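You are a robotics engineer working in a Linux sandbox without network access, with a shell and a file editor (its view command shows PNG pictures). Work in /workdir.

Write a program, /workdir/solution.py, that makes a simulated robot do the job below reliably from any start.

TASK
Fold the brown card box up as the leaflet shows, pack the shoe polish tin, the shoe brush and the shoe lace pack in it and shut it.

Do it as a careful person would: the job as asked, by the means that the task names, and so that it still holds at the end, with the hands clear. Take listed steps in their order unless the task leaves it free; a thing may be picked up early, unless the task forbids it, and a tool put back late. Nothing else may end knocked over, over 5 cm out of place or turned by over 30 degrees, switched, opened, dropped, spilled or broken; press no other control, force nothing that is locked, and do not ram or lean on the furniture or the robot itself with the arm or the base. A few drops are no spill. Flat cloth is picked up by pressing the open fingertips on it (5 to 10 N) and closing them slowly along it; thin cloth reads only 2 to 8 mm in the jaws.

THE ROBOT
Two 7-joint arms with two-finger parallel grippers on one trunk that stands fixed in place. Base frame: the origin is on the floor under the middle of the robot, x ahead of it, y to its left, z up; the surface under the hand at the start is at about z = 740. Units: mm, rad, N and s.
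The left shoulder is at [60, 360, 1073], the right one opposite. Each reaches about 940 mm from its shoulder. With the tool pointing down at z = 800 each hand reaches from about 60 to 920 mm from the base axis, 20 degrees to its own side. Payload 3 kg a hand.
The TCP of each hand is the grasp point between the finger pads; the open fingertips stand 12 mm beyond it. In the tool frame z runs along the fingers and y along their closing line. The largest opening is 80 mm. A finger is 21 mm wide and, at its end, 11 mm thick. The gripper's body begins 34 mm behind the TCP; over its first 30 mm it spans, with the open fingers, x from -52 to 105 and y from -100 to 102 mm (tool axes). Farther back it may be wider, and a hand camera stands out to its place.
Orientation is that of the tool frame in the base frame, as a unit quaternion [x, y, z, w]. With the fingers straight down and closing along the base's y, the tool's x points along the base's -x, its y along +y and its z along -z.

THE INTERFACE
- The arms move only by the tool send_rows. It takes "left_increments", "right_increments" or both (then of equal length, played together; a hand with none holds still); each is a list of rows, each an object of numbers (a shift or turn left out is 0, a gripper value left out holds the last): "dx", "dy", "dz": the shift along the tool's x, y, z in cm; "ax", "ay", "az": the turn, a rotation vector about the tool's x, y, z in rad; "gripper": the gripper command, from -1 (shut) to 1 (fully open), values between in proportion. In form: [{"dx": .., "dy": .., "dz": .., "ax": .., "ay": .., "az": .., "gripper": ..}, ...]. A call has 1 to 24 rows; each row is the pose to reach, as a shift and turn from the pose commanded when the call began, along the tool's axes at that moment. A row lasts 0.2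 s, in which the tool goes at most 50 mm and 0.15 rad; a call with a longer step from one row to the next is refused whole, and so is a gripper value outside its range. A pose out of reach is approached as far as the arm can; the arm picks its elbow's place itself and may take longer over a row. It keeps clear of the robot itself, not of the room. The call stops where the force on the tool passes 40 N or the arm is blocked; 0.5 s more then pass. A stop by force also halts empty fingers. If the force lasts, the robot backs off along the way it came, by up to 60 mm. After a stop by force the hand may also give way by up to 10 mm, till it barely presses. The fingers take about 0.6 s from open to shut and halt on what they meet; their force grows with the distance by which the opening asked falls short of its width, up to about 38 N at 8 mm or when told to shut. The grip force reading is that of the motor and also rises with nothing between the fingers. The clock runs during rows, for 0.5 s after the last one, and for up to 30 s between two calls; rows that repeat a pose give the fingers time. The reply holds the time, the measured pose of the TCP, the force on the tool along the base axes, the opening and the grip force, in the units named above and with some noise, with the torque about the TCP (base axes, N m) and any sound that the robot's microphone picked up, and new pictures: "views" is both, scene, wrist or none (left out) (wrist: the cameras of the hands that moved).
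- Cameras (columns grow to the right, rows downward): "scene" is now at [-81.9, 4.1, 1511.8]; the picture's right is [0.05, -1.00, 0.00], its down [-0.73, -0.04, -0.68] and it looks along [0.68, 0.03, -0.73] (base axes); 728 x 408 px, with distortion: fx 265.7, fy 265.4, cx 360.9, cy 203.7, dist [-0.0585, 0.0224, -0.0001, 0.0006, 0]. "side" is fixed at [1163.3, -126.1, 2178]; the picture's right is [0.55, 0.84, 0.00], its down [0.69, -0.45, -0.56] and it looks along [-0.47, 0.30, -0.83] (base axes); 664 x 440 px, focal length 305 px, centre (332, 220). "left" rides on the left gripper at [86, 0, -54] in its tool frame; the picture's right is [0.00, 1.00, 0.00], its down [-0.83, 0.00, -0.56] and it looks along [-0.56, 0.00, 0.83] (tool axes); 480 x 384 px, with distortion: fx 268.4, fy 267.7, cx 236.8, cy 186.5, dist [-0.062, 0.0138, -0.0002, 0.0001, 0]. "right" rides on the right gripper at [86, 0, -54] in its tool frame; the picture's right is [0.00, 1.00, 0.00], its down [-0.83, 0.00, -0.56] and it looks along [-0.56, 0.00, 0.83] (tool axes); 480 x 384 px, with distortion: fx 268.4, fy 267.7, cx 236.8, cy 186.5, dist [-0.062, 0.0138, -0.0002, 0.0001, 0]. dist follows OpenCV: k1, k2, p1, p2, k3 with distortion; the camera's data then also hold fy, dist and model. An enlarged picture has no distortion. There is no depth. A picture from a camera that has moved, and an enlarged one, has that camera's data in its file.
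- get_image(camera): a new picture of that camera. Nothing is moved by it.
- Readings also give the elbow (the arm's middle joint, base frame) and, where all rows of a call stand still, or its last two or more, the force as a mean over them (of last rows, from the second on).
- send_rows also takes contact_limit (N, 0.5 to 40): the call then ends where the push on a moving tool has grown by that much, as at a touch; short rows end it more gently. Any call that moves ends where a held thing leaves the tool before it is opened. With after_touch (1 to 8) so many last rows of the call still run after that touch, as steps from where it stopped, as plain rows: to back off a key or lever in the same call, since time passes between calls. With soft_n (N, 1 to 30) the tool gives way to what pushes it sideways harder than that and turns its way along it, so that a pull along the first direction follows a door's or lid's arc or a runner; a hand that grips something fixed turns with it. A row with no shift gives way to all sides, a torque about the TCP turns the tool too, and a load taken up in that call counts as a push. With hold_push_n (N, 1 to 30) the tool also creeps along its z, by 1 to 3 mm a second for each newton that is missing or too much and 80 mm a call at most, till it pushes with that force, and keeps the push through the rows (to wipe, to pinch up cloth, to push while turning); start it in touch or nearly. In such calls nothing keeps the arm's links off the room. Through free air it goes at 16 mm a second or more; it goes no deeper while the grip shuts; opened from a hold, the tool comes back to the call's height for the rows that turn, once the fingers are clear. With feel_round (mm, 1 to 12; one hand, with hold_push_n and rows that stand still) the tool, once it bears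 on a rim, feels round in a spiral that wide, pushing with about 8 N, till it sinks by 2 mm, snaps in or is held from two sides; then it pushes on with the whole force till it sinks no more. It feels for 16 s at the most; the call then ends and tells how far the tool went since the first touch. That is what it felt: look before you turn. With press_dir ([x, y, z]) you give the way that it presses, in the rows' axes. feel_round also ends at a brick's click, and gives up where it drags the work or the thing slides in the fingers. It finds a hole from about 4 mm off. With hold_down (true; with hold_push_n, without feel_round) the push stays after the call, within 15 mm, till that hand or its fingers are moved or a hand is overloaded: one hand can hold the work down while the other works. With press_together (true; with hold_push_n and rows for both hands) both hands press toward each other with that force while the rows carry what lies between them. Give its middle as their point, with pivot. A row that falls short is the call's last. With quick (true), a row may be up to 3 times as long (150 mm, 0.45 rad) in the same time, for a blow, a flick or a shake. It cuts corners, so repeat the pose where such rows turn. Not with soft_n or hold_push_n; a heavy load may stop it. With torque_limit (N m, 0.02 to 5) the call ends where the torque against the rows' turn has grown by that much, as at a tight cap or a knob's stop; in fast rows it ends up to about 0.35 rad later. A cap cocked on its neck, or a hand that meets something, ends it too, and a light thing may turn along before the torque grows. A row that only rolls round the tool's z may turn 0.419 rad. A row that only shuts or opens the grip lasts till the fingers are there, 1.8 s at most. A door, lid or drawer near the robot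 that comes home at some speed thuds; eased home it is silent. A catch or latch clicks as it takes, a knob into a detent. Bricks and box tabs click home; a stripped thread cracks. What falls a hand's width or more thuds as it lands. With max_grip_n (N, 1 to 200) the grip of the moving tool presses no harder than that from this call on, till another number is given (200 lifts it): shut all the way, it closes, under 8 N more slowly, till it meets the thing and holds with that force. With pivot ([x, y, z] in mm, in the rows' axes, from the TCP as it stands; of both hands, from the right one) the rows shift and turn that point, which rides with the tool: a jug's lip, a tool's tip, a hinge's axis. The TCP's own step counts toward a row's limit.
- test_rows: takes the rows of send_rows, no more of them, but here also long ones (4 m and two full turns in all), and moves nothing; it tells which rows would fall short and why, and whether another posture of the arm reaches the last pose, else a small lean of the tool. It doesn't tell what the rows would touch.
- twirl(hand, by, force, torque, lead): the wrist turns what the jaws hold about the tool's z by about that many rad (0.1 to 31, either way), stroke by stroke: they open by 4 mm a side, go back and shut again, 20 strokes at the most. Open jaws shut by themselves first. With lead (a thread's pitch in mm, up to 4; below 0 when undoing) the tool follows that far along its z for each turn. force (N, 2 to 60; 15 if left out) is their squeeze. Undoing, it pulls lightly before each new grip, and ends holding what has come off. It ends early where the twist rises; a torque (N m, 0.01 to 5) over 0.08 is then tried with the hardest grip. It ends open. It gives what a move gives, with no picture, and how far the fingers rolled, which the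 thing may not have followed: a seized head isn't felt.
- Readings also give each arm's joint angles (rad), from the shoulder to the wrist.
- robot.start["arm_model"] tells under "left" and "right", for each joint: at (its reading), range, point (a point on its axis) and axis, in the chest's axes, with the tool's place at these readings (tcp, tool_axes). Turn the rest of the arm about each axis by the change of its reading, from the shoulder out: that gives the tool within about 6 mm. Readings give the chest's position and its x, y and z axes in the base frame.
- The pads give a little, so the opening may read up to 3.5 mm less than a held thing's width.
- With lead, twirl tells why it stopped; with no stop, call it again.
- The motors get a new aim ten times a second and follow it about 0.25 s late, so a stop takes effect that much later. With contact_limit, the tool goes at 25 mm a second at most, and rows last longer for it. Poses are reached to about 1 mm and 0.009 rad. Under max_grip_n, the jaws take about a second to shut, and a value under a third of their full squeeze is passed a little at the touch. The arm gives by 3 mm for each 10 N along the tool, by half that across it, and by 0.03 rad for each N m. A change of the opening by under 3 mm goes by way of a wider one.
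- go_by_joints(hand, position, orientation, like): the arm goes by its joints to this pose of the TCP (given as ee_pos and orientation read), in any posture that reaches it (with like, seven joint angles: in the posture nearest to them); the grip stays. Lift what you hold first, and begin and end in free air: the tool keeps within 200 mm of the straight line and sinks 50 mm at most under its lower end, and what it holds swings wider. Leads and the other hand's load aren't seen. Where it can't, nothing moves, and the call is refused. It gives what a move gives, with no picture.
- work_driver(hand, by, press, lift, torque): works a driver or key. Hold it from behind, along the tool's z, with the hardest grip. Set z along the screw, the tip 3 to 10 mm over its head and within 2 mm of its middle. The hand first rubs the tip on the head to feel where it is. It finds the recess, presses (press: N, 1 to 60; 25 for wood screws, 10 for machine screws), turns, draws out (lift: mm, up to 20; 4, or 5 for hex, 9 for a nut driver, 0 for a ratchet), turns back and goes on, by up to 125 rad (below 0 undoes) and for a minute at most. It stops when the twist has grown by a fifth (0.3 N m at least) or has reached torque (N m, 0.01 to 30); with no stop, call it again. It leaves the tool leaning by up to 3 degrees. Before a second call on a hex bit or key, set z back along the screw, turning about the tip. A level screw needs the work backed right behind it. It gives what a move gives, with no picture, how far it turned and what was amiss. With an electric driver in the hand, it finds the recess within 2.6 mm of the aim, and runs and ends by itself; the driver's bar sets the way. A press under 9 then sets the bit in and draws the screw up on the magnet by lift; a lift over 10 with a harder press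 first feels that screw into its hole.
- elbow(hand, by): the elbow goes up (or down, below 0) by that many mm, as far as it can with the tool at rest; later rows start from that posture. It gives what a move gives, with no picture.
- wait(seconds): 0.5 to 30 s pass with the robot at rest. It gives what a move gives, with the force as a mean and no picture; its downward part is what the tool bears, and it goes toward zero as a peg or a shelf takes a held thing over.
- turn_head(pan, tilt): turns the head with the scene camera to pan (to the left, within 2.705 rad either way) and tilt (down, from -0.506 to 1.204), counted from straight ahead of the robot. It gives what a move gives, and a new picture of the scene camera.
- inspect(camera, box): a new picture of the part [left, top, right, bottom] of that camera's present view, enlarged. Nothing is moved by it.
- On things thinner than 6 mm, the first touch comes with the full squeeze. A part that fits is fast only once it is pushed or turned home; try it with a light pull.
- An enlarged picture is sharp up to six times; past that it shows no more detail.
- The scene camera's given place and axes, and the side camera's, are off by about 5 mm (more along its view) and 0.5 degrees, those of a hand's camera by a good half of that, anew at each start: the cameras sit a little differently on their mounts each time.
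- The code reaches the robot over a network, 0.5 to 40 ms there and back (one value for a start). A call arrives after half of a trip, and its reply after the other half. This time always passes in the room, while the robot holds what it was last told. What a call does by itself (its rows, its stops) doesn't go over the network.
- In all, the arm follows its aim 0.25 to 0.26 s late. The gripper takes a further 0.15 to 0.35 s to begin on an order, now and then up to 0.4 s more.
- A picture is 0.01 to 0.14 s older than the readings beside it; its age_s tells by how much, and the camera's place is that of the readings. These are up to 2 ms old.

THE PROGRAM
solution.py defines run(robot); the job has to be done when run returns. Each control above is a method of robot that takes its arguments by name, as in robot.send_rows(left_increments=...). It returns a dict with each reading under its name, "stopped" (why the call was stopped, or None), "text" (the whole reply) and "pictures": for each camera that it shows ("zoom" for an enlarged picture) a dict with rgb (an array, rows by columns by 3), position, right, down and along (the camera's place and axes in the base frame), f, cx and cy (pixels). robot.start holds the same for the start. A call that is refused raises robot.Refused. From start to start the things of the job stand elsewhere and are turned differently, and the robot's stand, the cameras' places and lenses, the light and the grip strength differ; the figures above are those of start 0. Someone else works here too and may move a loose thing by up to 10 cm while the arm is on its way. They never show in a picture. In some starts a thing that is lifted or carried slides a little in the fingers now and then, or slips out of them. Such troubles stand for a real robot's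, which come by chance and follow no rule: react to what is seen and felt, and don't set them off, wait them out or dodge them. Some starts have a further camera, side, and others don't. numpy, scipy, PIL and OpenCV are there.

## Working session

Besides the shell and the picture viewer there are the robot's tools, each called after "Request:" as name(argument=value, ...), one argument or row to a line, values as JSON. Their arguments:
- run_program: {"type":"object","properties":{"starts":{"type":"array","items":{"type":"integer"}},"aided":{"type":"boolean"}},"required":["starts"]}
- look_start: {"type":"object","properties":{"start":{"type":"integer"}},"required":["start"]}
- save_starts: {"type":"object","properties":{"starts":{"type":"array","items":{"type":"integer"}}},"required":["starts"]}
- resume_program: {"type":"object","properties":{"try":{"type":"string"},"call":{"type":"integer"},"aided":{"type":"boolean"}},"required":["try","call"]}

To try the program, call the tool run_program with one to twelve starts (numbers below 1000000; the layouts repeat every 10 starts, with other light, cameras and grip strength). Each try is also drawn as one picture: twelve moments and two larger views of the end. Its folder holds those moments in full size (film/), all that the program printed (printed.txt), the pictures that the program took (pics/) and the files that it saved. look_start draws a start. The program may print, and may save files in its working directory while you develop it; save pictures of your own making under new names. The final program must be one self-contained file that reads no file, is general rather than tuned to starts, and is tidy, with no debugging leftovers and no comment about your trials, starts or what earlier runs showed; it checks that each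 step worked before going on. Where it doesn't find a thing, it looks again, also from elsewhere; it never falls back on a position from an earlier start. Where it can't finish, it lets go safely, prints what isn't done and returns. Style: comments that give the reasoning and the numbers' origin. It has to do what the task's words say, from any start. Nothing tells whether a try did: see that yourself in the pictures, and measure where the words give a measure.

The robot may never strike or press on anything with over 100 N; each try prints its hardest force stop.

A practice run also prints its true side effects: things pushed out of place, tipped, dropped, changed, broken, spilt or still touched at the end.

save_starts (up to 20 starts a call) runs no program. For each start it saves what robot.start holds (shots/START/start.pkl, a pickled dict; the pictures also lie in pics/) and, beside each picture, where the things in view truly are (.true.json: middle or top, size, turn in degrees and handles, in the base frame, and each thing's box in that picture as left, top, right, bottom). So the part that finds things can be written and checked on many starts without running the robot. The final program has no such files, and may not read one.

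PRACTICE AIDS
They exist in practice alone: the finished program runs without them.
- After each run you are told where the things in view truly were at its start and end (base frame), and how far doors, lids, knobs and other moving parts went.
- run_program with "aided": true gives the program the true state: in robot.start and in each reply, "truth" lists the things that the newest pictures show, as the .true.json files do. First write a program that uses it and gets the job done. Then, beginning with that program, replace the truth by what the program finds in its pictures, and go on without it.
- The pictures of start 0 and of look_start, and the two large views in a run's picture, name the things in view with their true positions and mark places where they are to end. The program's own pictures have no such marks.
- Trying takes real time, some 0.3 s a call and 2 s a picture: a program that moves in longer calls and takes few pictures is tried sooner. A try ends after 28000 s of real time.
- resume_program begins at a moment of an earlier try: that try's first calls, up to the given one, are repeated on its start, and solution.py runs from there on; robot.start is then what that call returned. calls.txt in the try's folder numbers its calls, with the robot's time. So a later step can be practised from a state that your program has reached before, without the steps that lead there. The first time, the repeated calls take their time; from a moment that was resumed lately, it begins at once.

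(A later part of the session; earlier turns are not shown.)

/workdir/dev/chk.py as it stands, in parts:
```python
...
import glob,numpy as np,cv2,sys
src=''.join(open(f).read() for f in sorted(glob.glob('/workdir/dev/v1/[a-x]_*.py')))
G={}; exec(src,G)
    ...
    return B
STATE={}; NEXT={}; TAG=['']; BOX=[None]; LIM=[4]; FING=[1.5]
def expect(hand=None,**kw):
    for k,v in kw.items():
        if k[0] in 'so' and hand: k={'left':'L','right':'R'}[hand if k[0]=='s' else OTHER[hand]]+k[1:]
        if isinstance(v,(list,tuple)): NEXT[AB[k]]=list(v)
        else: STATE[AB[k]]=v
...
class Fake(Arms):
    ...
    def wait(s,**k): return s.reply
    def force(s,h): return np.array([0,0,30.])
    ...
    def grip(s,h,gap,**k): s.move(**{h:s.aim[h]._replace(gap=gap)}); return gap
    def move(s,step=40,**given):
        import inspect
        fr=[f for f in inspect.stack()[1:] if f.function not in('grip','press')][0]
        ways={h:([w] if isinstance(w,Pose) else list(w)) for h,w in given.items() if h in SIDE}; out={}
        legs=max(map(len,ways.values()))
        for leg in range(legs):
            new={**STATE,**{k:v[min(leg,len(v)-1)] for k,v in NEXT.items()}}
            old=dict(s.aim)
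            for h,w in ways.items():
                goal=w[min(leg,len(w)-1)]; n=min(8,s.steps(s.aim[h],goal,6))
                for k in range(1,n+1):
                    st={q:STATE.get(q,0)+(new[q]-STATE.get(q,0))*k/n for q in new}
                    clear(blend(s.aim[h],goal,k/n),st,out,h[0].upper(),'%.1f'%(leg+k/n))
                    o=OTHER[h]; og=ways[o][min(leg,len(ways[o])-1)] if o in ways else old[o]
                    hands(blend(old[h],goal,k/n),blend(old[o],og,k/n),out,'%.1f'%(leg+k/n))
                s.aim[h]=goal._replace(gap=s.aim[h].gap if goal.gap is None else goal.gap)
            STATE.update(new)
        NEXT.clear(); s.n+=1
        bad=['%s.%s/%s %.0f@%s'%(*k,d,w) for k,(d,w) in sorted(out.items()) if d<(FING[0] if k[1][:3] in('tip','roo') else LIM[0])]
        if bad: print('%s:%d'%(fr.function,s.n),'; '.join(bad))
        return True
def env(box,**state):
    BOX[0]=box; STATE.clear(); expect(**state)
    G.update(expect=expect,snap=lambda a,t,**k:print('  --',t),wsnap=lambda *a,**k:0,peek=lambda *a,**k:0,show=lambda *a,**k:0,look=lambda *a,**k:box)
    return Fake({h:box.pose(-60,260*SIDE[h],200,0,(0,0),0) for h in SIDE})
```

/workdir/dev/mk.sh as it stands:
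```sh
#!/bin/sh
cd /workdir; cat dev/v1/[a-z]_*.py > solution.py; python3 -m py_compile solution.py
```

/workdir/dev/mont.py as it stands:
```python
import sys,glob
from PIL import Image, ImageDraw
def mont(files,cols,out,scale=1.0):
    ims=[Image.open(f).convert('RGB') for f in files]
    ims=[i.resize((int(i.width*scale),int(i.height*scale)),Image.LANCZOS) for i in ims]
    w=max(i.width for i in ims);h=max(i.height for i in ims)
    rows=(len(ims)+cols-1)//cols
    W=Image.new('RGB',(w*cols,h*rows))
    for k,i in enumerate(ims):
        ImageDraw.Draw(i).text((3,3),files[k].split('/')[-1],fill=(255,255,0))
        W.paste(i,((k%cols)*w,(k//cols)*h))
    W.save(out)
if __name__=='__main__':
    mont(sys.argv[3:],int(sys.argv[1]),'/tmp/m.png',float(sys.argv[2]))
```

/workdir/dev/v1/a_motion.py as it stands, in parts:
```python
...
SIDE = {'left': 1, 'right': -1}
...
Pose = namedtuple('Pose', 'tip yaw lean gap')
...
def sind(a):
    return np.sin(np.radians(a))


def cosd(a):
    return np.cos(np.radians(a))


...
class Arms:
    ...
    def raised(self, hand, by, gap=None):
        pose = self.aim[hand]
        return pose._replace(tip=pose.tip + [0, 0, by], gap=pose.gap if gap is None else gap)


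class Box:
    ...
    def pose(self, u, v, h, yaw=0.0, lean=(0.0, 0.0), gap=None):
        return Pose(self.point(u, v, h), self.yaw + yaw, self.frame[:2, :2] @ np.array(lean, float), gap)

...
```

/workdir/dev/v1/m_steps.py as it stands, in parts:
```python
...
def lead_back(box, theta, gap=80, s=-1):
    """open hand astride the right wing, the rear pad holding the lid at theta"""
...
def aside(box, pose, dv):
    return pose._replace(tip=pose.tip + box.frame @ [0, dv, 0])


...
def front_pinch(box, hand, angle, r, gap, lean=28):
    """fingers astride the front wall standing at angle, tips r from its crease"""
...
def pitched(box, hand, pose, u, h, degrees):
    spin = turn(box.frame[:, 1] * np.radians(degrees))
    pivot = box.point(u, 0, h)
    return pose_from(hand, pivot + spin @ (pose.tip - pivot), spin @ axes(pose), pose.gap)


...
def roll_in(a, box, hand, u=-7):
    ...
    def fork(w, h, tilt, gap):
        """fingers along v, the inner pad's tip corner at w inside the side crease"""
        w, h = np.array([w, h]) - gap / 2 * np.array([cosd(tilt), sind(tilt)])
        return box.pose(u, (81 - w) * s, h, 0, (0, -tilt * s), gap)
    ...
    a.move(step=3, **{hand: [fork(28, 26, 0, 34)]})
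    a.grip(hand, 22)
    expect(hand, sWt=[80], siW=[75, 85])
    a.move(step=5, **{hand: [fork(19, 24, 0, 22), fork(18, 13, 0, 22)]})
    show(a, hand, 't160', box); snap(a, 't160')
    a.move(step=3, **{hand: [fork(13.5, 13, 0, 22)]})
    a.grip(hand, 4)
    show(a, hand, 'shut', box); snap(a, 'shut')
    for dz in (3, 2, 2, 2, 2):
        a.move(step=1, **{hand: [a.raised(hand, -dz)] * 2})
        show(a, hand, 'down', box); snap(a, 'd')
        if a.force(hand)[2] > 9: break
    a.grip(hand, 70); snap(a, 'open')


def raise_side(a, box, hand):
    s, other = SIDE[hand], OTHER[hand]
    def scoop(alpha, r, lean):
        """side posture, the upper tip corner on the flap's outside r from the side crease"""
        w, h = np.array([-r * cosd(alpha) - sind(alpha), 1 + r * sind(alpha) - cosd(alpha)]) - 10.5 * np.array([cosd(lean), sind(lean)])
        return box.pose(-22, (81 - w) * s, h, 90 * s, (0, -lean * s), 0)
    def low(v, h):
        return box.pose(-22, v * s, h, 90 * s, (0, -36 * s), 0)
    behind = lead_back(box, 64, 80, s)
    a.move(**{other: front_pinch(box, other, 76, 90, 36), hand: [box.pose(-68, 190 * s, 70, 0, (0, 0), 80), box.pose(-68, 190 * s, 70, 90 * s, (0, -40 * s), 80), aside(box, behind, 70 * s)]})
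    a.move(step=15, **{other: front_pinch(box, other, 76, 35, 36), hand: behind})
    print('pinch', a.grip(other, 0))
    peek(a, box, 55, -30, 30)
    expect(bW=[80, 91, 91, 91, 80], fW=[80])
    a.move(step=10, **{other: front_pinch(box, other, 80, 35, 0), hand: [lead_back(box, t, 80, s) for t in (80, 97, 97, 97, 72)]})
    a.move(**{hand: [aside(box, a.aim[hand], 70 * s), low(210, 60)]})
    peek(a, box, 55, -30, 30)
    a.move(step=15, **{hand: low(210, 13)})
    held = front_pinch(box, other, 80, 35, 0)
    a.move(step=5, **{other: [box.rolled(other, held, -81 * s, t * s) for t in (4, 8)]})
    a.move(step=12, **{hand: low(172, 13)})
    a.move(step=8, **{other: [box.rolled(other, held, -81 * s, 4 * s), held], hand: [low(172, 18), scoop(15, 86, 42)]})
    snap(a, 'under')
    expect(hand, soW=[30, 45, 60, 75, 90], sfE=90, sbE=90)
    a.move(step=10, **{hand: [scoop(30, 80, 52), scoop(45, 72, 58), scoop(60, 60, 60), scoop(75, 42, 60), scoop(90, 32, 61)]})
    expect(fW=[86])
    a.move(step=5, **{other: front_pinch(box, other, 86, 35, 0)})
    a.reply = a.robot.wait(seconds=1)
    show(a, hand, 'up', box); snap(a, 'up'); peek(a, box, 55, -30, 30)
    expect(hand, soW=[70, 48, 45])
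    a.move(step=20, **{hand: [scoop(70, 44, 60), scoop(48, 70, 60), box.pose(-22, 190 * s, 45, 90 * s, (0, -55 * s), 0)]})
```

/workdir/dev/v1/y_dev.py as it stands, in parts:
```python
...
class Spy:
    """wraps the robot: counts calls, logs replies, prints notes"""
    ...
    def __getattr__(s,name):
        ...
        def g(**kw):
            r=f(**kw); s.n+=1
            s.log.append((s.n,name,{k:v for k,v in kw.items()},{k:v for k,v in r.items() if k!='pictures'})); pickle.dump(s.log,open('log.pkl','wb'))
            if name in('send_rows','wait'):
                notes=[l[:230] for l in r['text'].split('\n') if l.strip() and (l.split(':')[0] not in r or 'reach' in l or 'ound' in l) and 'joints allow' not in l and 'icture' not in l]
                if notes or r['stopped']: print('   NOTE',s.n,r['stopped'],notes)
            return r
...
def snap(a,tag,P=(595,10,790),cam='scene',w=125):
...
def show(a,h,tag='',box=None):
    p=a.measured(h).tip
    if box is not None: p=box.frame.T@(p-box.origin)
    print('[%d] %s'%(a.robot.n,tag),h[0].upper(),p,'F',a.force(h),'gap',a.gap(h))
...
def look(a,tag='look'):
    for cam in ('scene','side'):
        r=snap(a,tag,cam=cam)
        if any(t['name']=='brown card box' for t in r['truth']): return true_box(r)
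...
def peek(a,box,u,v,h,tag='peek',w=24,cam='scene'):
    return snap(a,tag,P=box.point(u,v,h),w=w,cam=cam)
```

```bash
cd /workdir; python - <<'E'
p='dev/v1/m_steps.py'; s=open(p).read()
i=s.index("    for dz in (3, 2, 2, 2, 2):"); j=s.index("def raise_side")
s=s[:i]+'''    a.move(step=1.5, **{hand: [fork(13.5, -3, 0, 4)] * 3})
    for attempt in range(12):
        show(a, hand, 'down %s' % a.reply.get('heard'), box)
        if a.reply.get('heard'):
            break
        more = np.clip((28 - a.force(hand)[2]) / 2.2, -2, 3)
        a.move(step=1, **{hand: [a.raised(hand, -more)] * 15})
    snap(a, 'click')
    a.grip(hand, 40); snap(a, 'open')
    a.move(**{hand: box.pose(u, 79 * s, 75, 0, (0, 0), 40)})


'''+s[j:]
s=s.replace("def raise_side(a, box, hand):","def raise_side(a, box, hand, first):")
i=s.index("    behind = lead_back(box, 64, 80, s)"); j=s.index("    a.move(step=15, **{hand: low(210, 13)})")
s=s[:i]+'''    front = 80 if first else 86
    if first:
        behind = lead_back(box, 64, 80, s)
        a.move(**{other: front_pinch(box, other, 76, 90, 36), hand: [box.pose(-68, 190 * s, 70, 0, (0, 0), 80), box.pose(-68, 190 * s, 70, 90 * s, (0, -40 * s), 80), aside(box, behind, 70 * s)]})
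        a.move(step=15, **{other: front_pinch(box, other, 76, 35, 36), hand: behind})
        print('pinch', a.grip(other, 0))
        expect(bW=[80, 91, 91, 91, 80], fW=[80])
        a.move(step=10, **{other: front_pinch(box, other, 80, 35, 0), hand: [lead_back(box, t, 80, s) for t in (80, 97, 97, 97, 72)]})
        a.move(**{hand: [aside(box, a.aim[hand], 70 * s), low(210, 60)]})
    else:
        a.grip(hand, 30)
        a.move(**{hand: [front_pinch(box, hand, 86, 75, 30), box.pose(-68, 190 * s, 80, -90 * s, (0, -10 * s), 30), box.pose(-68, 210 * s, 70, 90 * s, (0, -36 * s), 0), low(210, 60)],
                  other: [box.pose(-75, -90 * s, 90, 0, (0, 0), 36), box.pose(-75, -90 * s, 90, 90 * s, (0, 20 * s), 36), front_pinch(box, other, 86, 90, 36)]})
        a.move(step=15, **{other: front_pinch(box, other, 86, 35, 36)})
        print('pinch', a.grip(other, 0))
'''+s[j:]
s=s.replace("held = front_pinch(box, other, 80, 35, 0)","held = front_pinch(box, other, front, 35, 0)")
s=s.replace("snap(a, 'up'); peek(a, box, 55, -30, 30)","snap(a, 'up')")
s+='''

def put_in(a, box, hand, thing, width, u, v):
    s = SIDE[hand]
    (x, y), yaw = thing
    def over(h, gap):
        return Pose(np.array([x, y, box.origin[2] + h]), yaw, np.zeros(2), gap)
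    a.move(**{hand: over(90, width + 20)})
    a.move(step=15, **{hand: [over(30, width + 20), over(7.5, width + 20)]})
    print('grip', a.grip(hand, 0, max_grip_n=20))
    a.move(step=25, **{hand: [over(75, 0), box.pose(-40, 200 * s, 75, 0, (0, 0), 0), box.pose(u, v, 75, 0, (0, 0), 0)]})
    a.move(step=12, **{hand: [box.pose(u, v, 18, 0, (0, 0), 0)]})
    a.move(step=3, **{hand: [box.pose(u, v, 9.5, 0, (0, 0), 0)]})
    show(a, hand, 'down', box)
    a.grip(hand, width + 5, max_grip_n=200)
    a.move(step=20, **{hand: box.pose(u, v, 75, 0, (0, 0), width + 5)})
    snap(a, 'put')


def make_room(a, box, hand):
    at = lambda h, gap: box.pose(0, -1.5, h, 0, (0, 0), gap)
    a.move(**{hand: [at(75, 0)] * 3})
    a.move(step=12, **{hand: at(10, 0)})
    a.move(**{hand: [at(10, g) for g in np.linspace(6, 60, 10)]})
    a.move(**{hand: [at(10, 50)] * 2 + [at(75, 50)]})
    snap(a, 'room')
'''
open(p,'w').write(s)
p='dev/v1/y_dev.py'; s=open(p).read()
s=s.replace("(l.split(':')[0] not in r or","(l.split(':')[0] not in r or 'heard' in l or")
s+='''def things(a):
    out={}
    for cam in ('scene','side'):
        for t in a.robot.get_image(camera=cam)['truth']:
            if t['name'].startswith('shoe'): out[t['name'].split()[1]]=(t['centre'][:2],t['yaw'])
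        if len(out)==3: break
    return out
'''
open(p,'w').write(s)
E
cat > /tmp/c.py <<'E'
import sys; sys.path.insert(0,'/workdir/dev')
from chk import *
box=Box([590,10,740],0); a=env(box,fW=86,bW=84,RoW=90,RWt=90,RiW=90,RfE=90,RbE=90,LfE=90,LbE=81)
a.aim['right']=box.pose(-7,-79,75,0,(0,0),40); a.aim['left']=front_pinch(box,'left',86,35,0)
FING[0]=-99
raise_side(a,box,'left',False); roll_in(a,box,'left')
expect(LoW=90,LWt=90,LiW=90,LbE=90); FING[0]=3
a.aim['right']=box.pose(-70,-250,100,0,(0,0),40); a.aim['left']=box.pose(-70,250,100,0,(0,0),40)
put_in(a,box,'right',((615,-334),-88),26,0,-33)
put_in(a,box,'right',((728,-262),-78),30,0,31)
make_room(a,box,'right')
E
python /tmp/c.py
```

```text
raise_side:1 H.hand/hand-10 2@1.0block/body; L.body/Lw 4@1.0
raise_side:2 H.hand/hand-10 1@0.2body/block
raise_side:3 R.body/Rw 4@1.0
raise_side:4 R.body/Rw 4@1.0
pinch 0
raise_side:6 R.body/Rw 4@1.0
raise_side:8 R.body/Rw 4@2.0
  -- under
raise_side:9 L.body/LiW 3@2.8
raise_side:10 R.body/Rw 4@1.0
  -- up
raise_side:11 L.body/LiW 2@1.7
  -- t0
  -- t90
roll_in:16 H.hand/hand-10 -10@2.0body/block
  -- t130
roll_in:17 H.hand/hand-10 -7@1.0body/block
roll_in:18 H.hand/hand-10 -7@1.0body/block
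roll_in:19 H.hand/hand-10 -8@1.5body/block; L.body/LWt 3@2.0; L.body/LiW 3@2.0
  -- t160
roll_in:20 H.hand/hand-10 -2@1.0body/block; L.body/LWt 3@1.0; L.body/LiW 3@1.0
roll_in:21 H.hand/hand-10 -2@1.0body/block; L.body/LWt 3@1.0; L.body/LiW 3@1.0
  -- shut
roll_in:22 H.hand/hand-10 -10@0.8body/block; L.block/LWt -2@1.0; L.block/LbE -0@1.0; L.block/LiW -2@1.0; L.block/LoW -1@1.0; L.body/LWt -13@1.0; L.body/LbE -5@1.0; L.body/LfE -9@1.0; L.body/LiW -13@1.0; L.body/LoW -12@1.0
roll_in:23 H.hand/hand-10 -9@1.0body/block; L.block/LWt -1@1.0; L.block/LbE 1@1.0; L.block/LiW -1@1.0; L.block/LoW -0@1.0; L.body/LWt -12@1.0; L.body/LbE -4@1.0; L.body/LfE -9@1.0; L.body/LiW -12@1.0; L.body/LoW -11@1.0
roll_in:24 H.hand/hand-10 -9@1.0body/block; L.block/LWt -0@1.0; L.block/LbE 2@1.0; L.block/LiW -0@1.0; L.block/LoW 1@1.0; L.body/LWt -11@1.0; L.body/LbE -4@1.0; L.body/LfE -8@1.0; L.body/LiW -11@1.0; L.body/LoW -10@1.0
roll_in:25 H.hand/hand-10 -10@1.0body/block; L.block/LWt 1@1.0; L.block/LbE 3@1.0; L.block/LiW 1@1.0; L.block/LoW 2@1.0; L.body/LWt -10@1.0; L.body/LbE -3@1.0; L.body/LfE -8@1.0; L.body/LiW -10@1.0; L.body/LoW -9@1.0
roll_in:26 H.hand/hand-10 -11@1.0body/block; L.block/LWt 2@1.0; L.block/LbE 3@1.0; L.block/LiW 2@1.0; L.block/LoW 3@1.0; L.body/LWt -9@1.0; L.body/LbE -3@1.0; L.body/LfE -7@1.0; L.body/LiW -9@1.0; L.body/LoW -8@1.0
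roll_in:27 H.hand/hand-10 -11@1.0body/block; L.block/LWt 3@1.0; L.block/LiW 3@1.0; L.block/LoW 4@1.0; L.body/LWt -8@1.0; L.body/LbE -2@1.0; L.body/LfE -6@1.0; L.body/LiW -8@1.0; L.body/LoW -7@1.0
roll_in:28 H.hand/hand-10 -11@1.0body/block; L.block/LWt 4@1.0; L.block/LiW 4@1.0; L.body/LWt -7@1.0; L.body/LbE -1@1.0; L.body/LfE -5@1.0; L.body/LiW -7@1.0; L.body/LoW -7@1.0
roll_in:29 H.hand/hand-10 -11@1.0body/block; L.body/LWt -7@1.0; L.body/LbE -1@1.0; L.body/LfE -4@1.0; L.body/LiW -7@1.0; L.body/LoW -6@1.0
roll_in:30 H.hand/hand-10 -10@1.0body/block; L.body/LWt -6@1.0; L.body/LbE 0@1.0; L.body/LfE -3@1.0; L.body/LiW -6@1.0; L.body/LoW -5@1.0
roll_in:31 H.hand/hand-10 -10@1.0body/block; L.body/LWt -5@1.0; L.body/LbE 1@1.0; L.body/LfE -3@1.0; L.body/LiW -5@1.0; L.body/LoW -4@1.0
roll_in:32 H.hand/hand-10 -9@1.0body/block; L.body/LWt -4@1.0; L.body/LbE 2@1.0; L.body/LfE -2@1.0; L.body/LiW -4@1.0; L.body/LoW -3@1.0
roll_in:33 H.hand/hand-10 -9@1.0body/block; L.body/LWt -3@1.0; L.body/LbE 2@1.0; L.body/LfE -1@1.0; L.body/LiW -3@1.0; L.body/LoW -2@1.0
roll_in:34 H.hand/hand-10 -9@1.0body/block; L.body/LWt -2@1.0; L.body/LbE 3@1.0; L.body/LfE 0@1.0; L.body/LiW -2@1.0; L.body/LoW -1@1.0
  -- click
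roll_in:35 H.hand/hand-10 -9@1.0body/block; L.body/LWt -2@1.0; L.body/LbE 3@1.0; L.body/LfE 0@1.0; L.body/LiW -2@1.0; L.body/LoW -1@1.0
  -- open
roll_in:36 H.hand/hand-10 -10@0.1body/block
grip 0
put_in:41 R.block/Lid 3@1.0
put_in:42 R.block/Lid 2@1.0; R.body/RWt 0@1.0; R.body/RbE 2@1.0; R.body/RfE 2@1.0; R.body/RiW 0@1.0; R.body/RoW 0@1.0
put_in:43 R.block/Lid 2@1.0; R.body/RWt 0@1.0; R.body/RbE 2@1.0; R.body/RfE 2@1.0; R.body/RiW 0@1.0; R.body/RoW 0@1.0; R.root/RWt 2@1.0; R.root/RiW 1@1.0
put_in:44 R.block/Lid 3@0.1; R.root/RWt 2@0.1; R.root/RiW 2@0.1
  -- put
put_in:45 R.block/Lid -8@0.1; R.block/Rw -6@0.1; R.block/tuck -7@0.1; R.body/Lid -25@0.2; R.body/Rw -18@0.4; R.body/tuck -28@0.2; R.link7/tuck -6@0.1; R.root/Lid 1@0.2; R.root/Rw -5@0.4; R.tip+/Lid 2@0.2; R.tip+/Rw -5@0.4
grip 0
put_in:48 H.hand/hand-10 2@3.0body/body
put_in:49 H.hand/hand-10 2@0.1body/body; R.block/Lid 3@1.0
put_in:50 R.block/Lid 2@1.0; R.body/LWt 0@1.0; R.body/LbE 2@1.0; R.body/LfE 2@1.0; R.body/LiW 0@1.0; R.body/LoW 0@1.0; R.body/RWt 2@1.0; R.body/RiW 2@1.0
put_in:51 R.block/Lid 2@1.0; R.body/LWt 0@1.0; R.body/LbE 2@1.0; R.body/LfE 2@1.0; R.body/LiW 0@1.0; R.body/LoW 0@1.0; R.body/RWt 2@1.0; R.body/RiW 2@1.0; R.root/LWt 2@1.0; R.root/LiW 1@1.0
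put_in:52 H.hand/hand-10 2@0.5body/body; R.block/Lid 3@0.1; R.root/LWt 2@0.1; R.root/LiW 2@0.1
  -- put
make_room:54 R.block/Lid 2@1.0; R.body/LWt 1@1.0; R.body/LbE 2@1.0; R.body/LfE 2@1.0; R.body/LiW 1@1.0; R.body/LoW 1@1.0; R.body/RWt 1@1.0; R.body/RbE 2@1.0; R.body/RfE 2@1.0; R.body/RiW 1@1.0; R.body/RoW 1@1.0
make_room:55 R.block/Lid 2@1.0; R.body/LWt 1@1.0; R.body/LbE 2@1.0; R.body/LfE 2@1.0; R.body/LiW 1@1.0; R.body/LoW 1@1.0; R.body/RWt 1@1.0; R.body/RbE 2@1.0; R.body/RfE 2@1.0; R.body/RiW 1@1.0; R.body/RoW 1@1.0
make_room:56 R.block/Lid 2@1.0; R.body/LWt 1@1.0; R.body/LbE 2@1.0; R.body/LfE 2@1.0; R.body/LiW 1@1.0; R.body/LoW 1@1.0; R.body/RWt 1@1.0; R.body/RbE 2@1.0; R.body/RfE 2@1.0; R.body/RiW 1@1.0; R.body/RoW 1@1.0
  -- room
```

```bash
cd /workdir; python - <<'E'
p='dev/v1/m_steps.py'; s=open(p).read()
s=s.replace("    a.move(**{hand: box.pose(u, 79 * s, 75, 0, (0, 0), 40)})","    a.move(**{hand: [box.pose(u, 79 * s, 75, 0, (0, 0), 40), box.pose(-75, 180 * s, 90, 0, (0, 0), 40)]})")
s=s.replace("other: [box.pose(-75, -90 * s, 90, 0, (0, 0), 36), box.pose(-75, -90 * s, 90, 90 * s, (0, 20 * s), 36), front_pinch(box, other, 86, 90, 36)]})",
            "other: [a.aim[other], box.pose(-75, -180 * s, 90, 90 * s, (0, 20 * s), 36), front_pinch(box, other, 86, 90, 36)]})")
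i=s.index("def put_in")
s=s[:i]+'''def put_in(a, box, hand, thing, width, u, v):
    s = SIDE[hand]
    (x, y), yaw = thing
    yaw = (yaw + 90 + 60 * s) % 180 - 90 - 60 * s
    x, y = np.array([x, y]) + (-6 - u) * np.array([cosd(yaw), sind(yaw)])
    def over(h, gap):
        return Pose(np.array([x, y, box.origin[2] + h]), yaw, np.zeros(2), gap)
    gate = lambda gap: box.pose(-45, 230 * s, 75, 0, (0, 0), gap)
    a.move(**{hand: [gate(width + 20), over(75, width + 20)]})
    a.move(step=15, **{hand: [over(30, width + 20), over(7.5, width + 20)]})
    print('grip', a.grip(hand, 0, max_grip_n=20))
    a.move(step=25, **{hand: [over(75, 0), gate(0), box.pose(-6, v, 75, 0, (0, 0), 0)]})
    a.move(step=12, **{hand: [box.pose(-6, v, 18, 0, (0, 0), 0)]})
    a.move(step=3, **{hand: [box.pose(-6, v, 9.5, 0, (0, 0), 0)]})
    show(a, hand, 'down', box)
    a.grip(hand, width + 5, max_grip_n=200)
    a.move(step=20, **{hand: box.pose(-6, v, 75, 0, (0, 0), width + 5)})
    snap(a, 'put')


def make_room(a, box, hand):
    at = lambda h, gap: box.pose(-4, -1.5, h, 0, (0, 0), gap)
    a.move(**{hand: [at(75, 0)] * 3})
    a.move(step=12, **{hand: at(10, 0)})
    a.move(**{hand: [at(10, g) for g in np.linspace(6, 60, 10)]})
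    a.move(**{hand: [at(10, 50)] * 2 + [at(75, 50), box.pose(-45, 230 * SIDE[hand], 75, 0, (0, 0), 50)]})
    snap(a, 'room')


HINGE = np.array([54.0, 53.2])


def on_lid(box, hand, theta, along, ahead, v, yaw, lean, gap):
    s = SIDE[hand]
    upright = box.pose(HINGE[0] - ahead, v * s, HINGE[1] + along, yaw * s, (0, -lean * s), gap)
    return pitched(box, hand, upright, *HINGE, 90 - theta)


def at_wing(box, hand, theta, pad, v, gap):
    return on_lid(box, hand, theta, 64, pad - gap / 2, v, 90, 72, gap)


def fold_wing(a, box, hand):
    s = SIDE[hand]
    a.move(**{hand: [box.pose(-45, 230 * s, 100, 90 * s, (0, -30 * s), 80), at_wing(box, hand, 84, -22, 165, 80)]})
    a.move(step=20, **{hand: at_wing(box, hand, 84, -20, 102, 80)})
    expect(hand, sw=[24, 54, 82, 110])
    a.move(step=8, **{hand: [at_wing(box, hand, 84, pad, v, 80) for pad, v in ((2, 101), (16, 93), (24, 79), (24, 64))]})
    show(a, hand, 'wing', box); snap(a, 'wing')


def fork_uh(box, hand, point, pitch, gap, finger):
    u, h = point + finger * gap / 2 * np.array([cosd(pitch), sind(pitch)])
    return box.pose(u, 22 * SIDE[hand], h, -90 * SIDE[hand], (pitch, 0), gap)


def shut(a, box):
    ray = lambda angle: np.array([cosd(angle), sind(angle)])
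    top = lambda along, gap: on_lid(box, 'left', 84, along, 0, 20, -90, 0, gap)
    a.move(left=[box.pose(-45, 200, 170, 0, (0, 0), 50), box.pose(0, 160, 215, -90, (0, 0), 50), top(160, 50)])
    a.move(step=20, left=top(110, 50))
    print('tuck pinch', a.grip('left', 0))
    fold_wing(a, box, 'right')
    expect(Rw=[136, 136, 164])
    a.move(step=5, right=[at_wing(box, 'right', 84, 20, 54, 80), at_wing(box, 'right', 84, 20, 54, 24), at_wing(box, 'right', 84, 6, 54, 7)])
    print('wing pinch', a.grip('right', 0, max_grip_n=15)); snap(a, 'wpinch')
    a.grip('left', 40)
    a.move(left=[top(160, 40), box.pose(0, 160, 215, -90, (0, 0), 80), box.pose(-45, 230, 150, 0, (0, 0), 80)])
    fold_wing(a, box, 'left')
    low = 136
    angles = (100, 118, low)
    expect(Lid=[t - 84 for t in angles])
    a.move(step=8, left=[at_wing(box, 'left', t, 24, 64, 80) for t in angles], right=[at_wing(box, 'right', t, 2.5, 54, 0) for t in angles])
    for h in SIDE: show(a, h, 'lid', box)
    snap(a, 'lid')
    expect(Lw=[90])
    a.move(step=20, left=[at_wing(box, 'left', low, 24, 100, 80), at_wing(box, 'left', 120, 24, 150, 80)])
    def on_tuck(theta, phi, r, pitch, gap):
        point = HINGE + 95 * ray(theta) + r * ray(theta + phi) + ray(theta + phi - 90)
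        if theta + phi < 180 + pitch:
            point += 10.2 * ray(pitch)
        return fork_uh(box, 'left', point, pitch, gap, 1)
    def on_top(theta, r, pitch, gap):
        return fork_uh(box, 'left', HINGE + r * ray(theta) + ray(theta - 90), pitch, gap, -1)
    a.move(left=[box.pose(-20, 170, 190, 0, (0, 0), 80), box.pose(-10, 100, 190, -90, (0, 0), 80), on_tuck(low, -25, 32, 8, 80)])
    expect(tuck=[0, 25, 50, 75, 108])
    a.move(step=8, left=[on_tuck(low, phi, r, 8, 80) for phi, r in ((0, 32), (25, 33), (50, 32), (75, 28), (108, 22))])
    snap(a, 'tuck')
    gap = 2 * 22 * sind(36) + 2 * cosd(36)
    a.move(step=4, left=on_tuck(low, 108, 22, low - 126, gap))
    a.grip('left', gap)
    show(a, 'left', 'corner', box); snap(a, 'corner')
    a.grip('right', 40, max_grip_n=200)
    expect(Rw=[90])
    a.move(step=20, right=[at_wing(box, 'right', low, 24, 100, 40), at_wing(box, 'right', 120, 24, 160, 40)])
    snap(a, 'free')
    angles = (145, 152, 160)
    expect(Lid=[t - 84 for t in angles])
    a.move(step=6, left=[on_tuck(t, 108, 22, t - 126, gap) for t in angles])
    show(a, 'left', 'entered', box); snap(a, 'entered')
    expect(Lid=[76, 76, 86, 96], tuck=[92, 92, 92, 90])
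    a.move(step=4, left=[on_top(160, 73, 20, 44), on_top(160, 73, 5, 70), on_top(170, 74, 0, 70), on_top(180, 75, 0, 70)])
    show(a, 'left', 'flat', box); snap(a, 'flat')
    a.move(step=1, left=[a.raised('left', -3)] * 8)
    show(a, 'left', 'pressed', box); snap(a, 'pressed')
    a.move(step=10, left=[a.raised('left', 50)])
    snap(a, 'left')
    a.move(left=box.pose(-20, 230, 150, -45, (0, 0), 70))
    a.reply = a.robot.wait(seconds=10)
    snap(a, 'end')
'''
open(p,'w').write(s)
p='dev/chk.py'; s=open(p).read()
s=s.replace("if bad: print('%s:%d'%(fr.function,s.n),'; '.join(bad))","if bad and bad!=LAST[0]: print(('%s:%d '%(fr.function,s.n)+'; '.join(bad))[:230])\n        LAST[0]=bad").replace("STATE={}; NEXT","LAST=[0]; STATE={}; NEXT")
open(p,'w').write(s)
E
cat > /tmp/c.py <<'E'
import sys; sys.path.insert(0,'/workdir/dev')
from chk import *
box=Box([590,10,740],0); a=env(box,fW=86,bW=84,RoW=90,RWt=90,RiW=90,RfE=90,RbE=90,LfE=90,LbE=90,LoW=90,LWt=90,LiW=90)
a.aim['right']=box.pose(-45,-230,75,0,(0,0),40); a.aim['left']=box.pose(-6,0,75,0,(0,0),40)
FING[0]=-1
shut(a,box)
E
python /tmp/c.py
```

```text
shut:3 L.root/tuck -1@1.0; L.tip-/tuck -1@1.0
tuck pinch 0
fold_wing:6 R.tip-/Rw -2@4.0
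  -- wing
shut:7 R.tip-/Rw -2@0.5
shut:8 R.root/Lid -2@1.0; R.root/Rw -2@1.0; R.tip+/Lid -3@1.0; R.tip+/Rw -2@1.0; R.tip-/Rw -3@1.0
wing pinch 0
  -- wpinch
fold_wing:13 L.tip+/Lw -2@4.0
  -- wing
shut:14 L.tip+/Lw -3@1.5; R.root/Lid -2@1.5; R.root/Rw -2@1.0; R.tip+/Lid -4@2.8; R.tip+/Rw -2@2.8; R.tip-/Rw -3@1.2
  -- lid
  -- tuck
  -- corner
  -- free
  -- entered
  -- flat
shut:24 L.tip+/Lid -3@1.0
  -- pressed
  -- left
  -- end
```

```bash
cd /workdir; cat > dev/v1/z_run.py <<'E'

def run(robot):
    a=Arms(Spy(robot,179))
    box=Box([595,10.5,740],2)
    a.move(right=[box.pose(-5,-79,75,0,(0,0),40), box.pose(-75,-180,90,0,(0,0),40)])
    raise_side(a,box,'left',False)
    roll_in(a,box,'left')
    a.grip('right',30)
    a.move(right=[front_pinch(box,'right',86,75,30), box.pose(-68,-190,80,90,(0,10),30), box.pose(-68,-230,80,0,(0,0),30)],left=box.pose(-45,260,90,0,(0,0),40))
    box=look(a); T=things(a); print(T)
    a.robot.only=['Lid','tuck','LLidw','RLidw','bW','fW']
    put_in(a,box,'right',T['brush'],26,2,-33)
    put_in(a,box,'right',T['lace'],30,0,31)
    make_room(a,box,'right')
    put_in(a,box,'left',T['polish'],50,-6,-1.5)
    box=look(a)
    shut(a,box)
E
sh dev/mk.sh
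```

```text
(no output)
```

Request:
resume_program(
  try="036_start9",
  call=179,
  aided=true,
)

```text
start 9: the program ran to its end; ended at 482 s after 116 calls; force stops 2, the hardest at 40 N; side effects: none; picture: runs/037_start9/film.png
truly, at the start (base frame, mm): brown card box middle [613.0, -2.0, 741.0], turned -90.0 degrees; shoe polish tin middle [624.0, 334.0, 749.0], turned -86.0 degrees; brown card box inside top [617.0, -2.0, 742.0], turned -90.0 degrees; shoe brush middle [615.0, -334.0, 751.0], turned -88.0 degrees; shoe lace pack middle [728.0, -262.0, 749.0], turned -78.0 degrees; brown card box right front ear middle [541.0, -101.0, 741.0], turned to -0.0 degrees (shut 90.0, open 0.0); brown card box right inner wall middle [614.0, -165.0, 741.0], turned to -0.0 degrees (shut 90.0, open 0.0); brown card box right wall top middle [614.0, -137.0, 741.0], turned to -0.0 degrees (shut 90.0, open 0.0); brown card box left inner wall middle [613.0, 161.0, 741.0], turned to -0.0 degrees (shut 90.0, open 0.0); brown card box right outer wall middle [613.0, -109.0, 741.0], turned to -0.0 degrees (shut 90.0, open 0.0); brown card box left wall top middle [613.0, 134.0, 741.0], turned to -0.0 degrees (shut 90.0, open 0.0); brown card box left outer wall middle [613.0, 105.0, 741.0], turned to -0.0 degrees (shut 90.0, open 0.0); brown card box left front ear middle [540.0, 97.0, 741.0], turned to -0.0 degrees (shut 90.0, open 0.0); brown card box left back ear middle [686.0, 98.0, 741.0], turned to 0.0 degrees (shut 90.0, open 0.0); brown card box front wall middle [539.0, -2.0, 741.0], turned to 0.0 degrees (shut 90.0, open 0.0); brown card box right back ear middle [686.0, -101.0, 741.0], turned to 0.0 degrees (shut 90.0, open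 0.0)
truly, at the end (base frame, mm): brown card box middle [608.0, 13.0, 741.0], turned -98.0 degrees; shoe polish tin middle [598.0, 6.0, 751.0], turned -9.0 degrees; brown card box inside top [612.0, 12.0, 742.0], turned -98.0 degrees; shoe brush middle [615.0, -334.0, 751.0], turned -88.0 degrees; shoe lace pack middle [727.0, -262.0, 749.0], turned -78.0 degrees; brown card box right wall top middle [597.0, -65.0, 793.0], turned to 91.1 degrees (shut 90.0, open 0.0); brown card box right lid wing middle [594.0, -54.0, 803.0], turned to 103.2 degrees (shut 90.0, open 0.0); brown card box right back ear middle [624.0, -69.0, 765.0], turned to 89.4 degrees (shut 90.0, open 0.0); brown card box right outer wall middle [597.0, -68.0, 767.0], turned to 89.5 degrees (shut 90.0, open 0.0); brown card box right inner wall middle [597.0, -62.0, 768.0], turned to 88.1 degrees (shut 90.0, open 0.0); brown card box right front ear middle [568.0, -61.0, 767.0], turned to 89.6 degrees (shut 90.0, open 0.0); brown card box lid middle [615.0, 12.0, 818.0], turned to 56.8 degrees (shut 90.0, open 0.0); brown card box left lid wing middle [615.0, 86.0, 802.0], turned to 87.9 degrees (shut 90.0, open 0.0); brown card box back wall middle [656.0, 6.0, 767.0], turned to 91.5 degrees (shut 90.0, open 0.0); brown card box left wall top middle [620.0, 91.0, 793.0], turned to 91.3 degrees (shut 90.0, open 0.0); brown card box tuck flap middle [553.0, 21.0, 843.0], turned to 31.9 degrees (shut 90.0, open 0.0)
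truly, parts that move: brown card box right front ear turns from 90 (shut) to 0 (open) degrees: -0 at the start, -0 to 91.3 on the way, 89.6 at the end; brown card box right inner wall turns from 90 (shut) to 0 (open) degrees: -0 at the start, -0 to 99.6 on the way, 88.1 at the end; brown card box right wall top turns from 90 (shut) to 0 (open) degrees: -0 at the start, -0 to 91.5 on the way, 91.1 at the end; brown card box left inner wall turns from 90 (shut) to 0 (open) degrees: -0 at the start, -0 to 107.6 on the way, 87.9 at the end; brown card box right outer wall turns from 90 (shut) to 0 (open) degrees: -0 at the start, -0 to 90.6 on the way, 89.5 at the end; brown card box left wall top turns from 90 (shut) to 0 (open) degrees: -0 at the start, -0 to 93.3 on the way, 91.3 at the end; brown card box left outer wall turns from 90 (shut) to 0 (open) degrees: -0 at the start, -0 to 90.5 on the way, 89.5 at the end; brown card box left front ear turns from 90 (shut) to 0 (open) degrees: -0 at the start, -0 to 90.2 on the way, 89.4 at the end
], -86.0), 'brush': ([615.0, -334.0], -88.0), 'lace': ([728.0, -262.0], -78.0)}
   NOTE 223 stopped in row 1 (right hand): the force on the tool passed its limit at 40 N (the readings are from after the stop); the commanded pose is now the measured one []
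grip 41.5
[226] down R [ -6.6 -32.1   8.7] F [-1.5 -1.8 12.4] gap 0.3
[229] put box[591, 7, 741] y2 t0 Lid=0 RLidw=2 bW=84 fW=86 tuck=-0
   NOTE 232 stopped in row 1 (right hand): the force on the tool passed its limit at 40 N (the readings are from after the stop); the commanded pose is now the measured one []
grip 33.9
[236] down R [-6.  36.7 13.9] F [-7.7  0.  24.1] gap 0.0
   NOTE 237 None ["right hand out of reach, approached as far as the arm can: row 1 (row 1: the arm can't take that pose from this posture; short by 0.0 mm and 0.052 rad)"]
[239] put box[591, 9, 741] y1 t0 LLidw=-1 Lid=0 bW=84 fW=86
[244] room box[592, 9, 741] y1 t0 LLidw=-1 RLidw=2
grip 48.5
[251] down L [-4.9 -3.4 14.6] F [-0.8  0.   8.4] gap 48.4
[254] put box[592, 8, 741] y1 t0 Lid=0 bW=84 fW=86
[255] look box[592, 8, 741] y1 t0 Lid=0 bW=84 fW=86
tuck pinch 1.4
[261] wing R [ 75.2 -66.9 104.4] F [-0.1 -1.2 -0.2] gap 78.2
[262] wing box[588, 10, 741] y1 t0 LLidw=-1 Lid=-2 RLidw=109 bW=84 tuck=2
wing pinch 2.9
[265] wpinch box[590, 10, 741] y0 t0 LLidw=-1 Lid=0 RLidw=172 bW=84 tuck=-0
[270] wing L [ 75.9  63.  116.1] F [0.2 1.4 0.8] gap 80.0
[271] wing box[591, 10, 741] y0 t0 LLidw=122 Lid=1 RLidw=172 bW=84 tuck=-0
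[272] lid L [ 18.8  64.  109.9] F [0.3 0.7 0.6] gap 80.0
[272] lid R [  5.5 -56.4  88.3] F [ 0.6 -0.4  9. ] gap 3.2
[273] lid box[594, 12, 742] y-3 t1 LLidw=126 Lid=50 RLidw=172
[278] tuck box[601, 11, 741] y-7 t0 LLidw=88 Lid=51 RLidw=172 bW=90 tuck=86
[280] corner L [-11.9  20.7 104.8] F [0.6 1.  4.1] gap 27.9
[281] corner box[606, 10, 741] y-11 t0 LLidw=88 Lid=50 RLidw=172 fW=86 tuck=78
[284] free box[613, 10, 741] y-10 t0 LLidw=88 Lid=54 RLidw=103 fW=86 tuck=58
[285] entered L [-25.4  20.6  71.7] F [0.5 1.  0.8] gap 27.3
[286] entered box[618, 9, 741] y-11 t0 LLidw=88 Lid=74 RLidw=103 fW=86 tuck=53
[287] flat L [-55.4  21.8  56.6] F [0.8 0.  4.5] gap 70.1
[288] flat box[610, 11, 741] y-9 t0 LLidw=89 Lid=86 RLidw=103 fW=86 tuck=28
[289] pressed L [-55.5  21.5  54.9] F [0.1 2.  7.4] gap 70.1
[290] pressed box[610, 11, 741] y-9 t0 LLidw=89 Lid=87 RLidw=103 fW=86 tuck=15
[292] left box[608, 12, 741] y-8 t0 LLidw=88 Lid=58 RLidw=103 fW=86 tuck=32
[295] end box[608, 13, 741] y-8 t0 LLidw=88 Lid=57 RLidw=103 bW=92 tuck=32
```

```bash
cd /workdir; head -42 runs/037_start9/printed.txt | cut -c1-200; ls runs/037_start9/*.png | tr '\n' ' '; cd runs/037_start9; python ../../dev/mont.py 4 0.5 s*_put.png s*_wing.png s*_wpinch.png s*_lid.png s*_tuck.png s*_corner.png s*_free.png s*_entered.png s*_flat.png s*_end.png
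```

```text
pinch 1.9
[191] under box[592, 4, 741] y2 t0 LWt=8 LfE=90 LiW=7 LoW=13 RWt=89 RbE=89 RfE=89 RiW=90 RoW=89 bW=84 fW=86
[194] up L [-21.7  87.3  23.9] F [-0.1  1.1 -0.5] gap 0.3
[195] up box[592, 4, 741] y2 t0 LWt=1 LbE=87 LfE=90 LiW=1 LoW=78 RWt=89 RbE=89 RfE=89 RiW=90 RoW=89 fW=86
[199] t0 box[592, 4, 741] y2 t0 LLidw=-1 LWt=11 LbE=87 LfE=90 LiW=10 LoW=78 RWt=89 RfE=89 RiW=90 RoW=89 fW=86
[201] t90 L [-7.2 68.5 50. ] F [0.6 1.3 2.3] gap 33.8
[202] t90 box[592, 4, 741] y2 t0 LLidw=-1 LWt=72 LbE=90 LfE=90 LiW=11 LoW=90 RWt=89 RfE=89 RiW=90 RoW=89 fW=86
[203] t130 L [-6.7 67.7 26.5] F [-0.6 -1.2  0.4] gap 34.2
[204] t130 box[592, 4, 741] y2 t0 LWt=93 LbE=90 LfE=90 LiW=52 LoW=90 RWt=89 RbE=89 RfE=89 RiW=90 RoW=89 fW=86
[207] t160 L [-6.5 72.4 15.7] F [-0.2 -3.5  3.8] gap 22.9
[208] t160 box[591, 5, 741] y2 t0 LWt=93 LbE=89 LfE=89 LiW=73 LoW=89 RWt=89 RbE=89 RfE=89 RiW=90 RoW=89 fW=86
[210] shut L [-7.3 76.  15.4] F [-1.  -7.5  4. ] gap 6.5
[211] shut box[591, 7, 741] y2 t0 LWt=73 LbE=89 LfE=89 LiW=108 LoW=90 RWt=89 RbE=89 RfE=89 RiW=90 RoW=89 fW=86
   NOTE 212 None ['heard: click']
[212] down click L [-4.9 71.7  7.1] F [-3.7  7.6 21.6] gap 6.5
[213] click box[592, 4, 741] y2 t0 LWt=91 LbE=90 LfE=90 LiW=90 LoW=90 RWt=89 RbE=89 RfE=89 RiW=90 RoW=89 fW=86
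[215] open box[592, 4, 741] y2 t0 LWt=91 LbE=89 LfE=90 LiW=89 LoW=90 RWt=89 RbE=89 RfE=89 RiW=90 RoW=89 fW=86
[219] look box[592, 4, 741] y2 t0 LLidw=-1 LWt=91 LfE=89 LiW=89 LoW=89 RLidw=2 RWt=89 RbE=89 RfE=89 RiW=90 RoW=89
{'polish': ([624.0, 334.0], -86.0), 'brush': ([615.0, -334.0], -88.0), 'lace': ([728.0, -262.0], -78.0)}
   NOTE 223 stopped in row 1 (right hand): the force on the tool passed its limit at 40 N (the readings are from after the stop); the commanded pose is now the measured one []
grip 41.5
[226] down R [ -6.6 -32.1   8.7] F [-1.5 -1.8 12.4] gap 0.3
[229] put box[591, 7, 741] y2 t0 Lid=0 RLidw=2 bW=84 fW=86 tuck=-0
   NOTE 232 stopped in row 1 (right hand): the force on the tool passed its limit at 40 N (the readings are from after the stop); the commanded pose is now the measured one []
grip 33.9
[236] down R [-6.  36.7 13.9] F [-7.7  0.  24.1] gap 0.0
   NOTE 237 None ["right hand out of reach, approached as far as the arm can: row 1 (row 1: the arm can't take that pose from this posture; short by 0.0 mm and 0.052 rad)"]
[239] put box[591, 9, 741] y1 t0 LLidw=-1 Lid=0 bW=84 fW=86
[244] room box[592, 9, 741] y1 t0 LLidw=-1 RLidw=2
grip 48.5
[251] down L [-4.9 -3.4 14.6] F [-0.8  0.   8.4] gap 48.4
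[254] put box[592, 8, 741] y1 t0 Lid=0 bW=84 fW=86
[255] look box[592, 8, 741] y1 t0 Lid=0 bW=84 fW=86
tuck pinch 1.4
[261] wing R [ 75.2 -66.9 104.4] F [-0.1 -1.2 -0.2] gap 78.2
[262] wing box[588, 10, 741] y1 t0 LLidw=-1 Lid=-2 RLidw=109 bW=84 tuck=2
wing pinch 2.9
[265] wpinch box[590, 10, 741] y0 t0 LLidw=-1 Lid=0 RLidw=172 bW=84 tuck=-0
[270] wing L [ 75.9  63.  116.1] F [0.2 1.4 0.8] gap 80.0
[271] wing box[591, 10, 741] y0 t0 LLidw=122 Lid=1 RLidw=172 bW=84 tuck=-0
[272] lid L [ 18.8  64.  109.9] F [0.3 0.7 0.6] gap 80.0
[272] lid R [  5.5 -56.4  88.3] F [ 0.6 -0.4  9. ] gap 3.2
runs/037_start9/film.png runs/037_start9/s01_under.png runs/037_start9/s02_up.png runs/037_start9/s03_t0.png runs/037_start9/s04_t90.png runs/037_start9/s05_t130.png runs/037_start9/s06_t160.png runs/037_start9/s07_shut.png runs/037_start9/s08_click.png runs/037_start9/s09_open.png runs/037_start9/s10_look.png runs/037_start9/s11_put.png runs/037_start9/s12_put.png runs/037_start9/s13_room.png runs/037_start9/s14_put.png runs/037_start9/s15_look.png runs/037_start9/s16_wing.png runs/037_start9/s17_wpinch.png runs/037_start9/s18_wing.png runs/037_start9/s19_lid.png runs/037_start9/s20_tuck.png runs/037_start9/s21_corner.png runs/037_start9/s22_free.png runs/037_start9/s23_entered.png runs/037_start9/s24_flat.png runs/037_start9/s25_pressed.png runs/037_start9/s26_left.png runs/037_start9/s27_end.png 
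```

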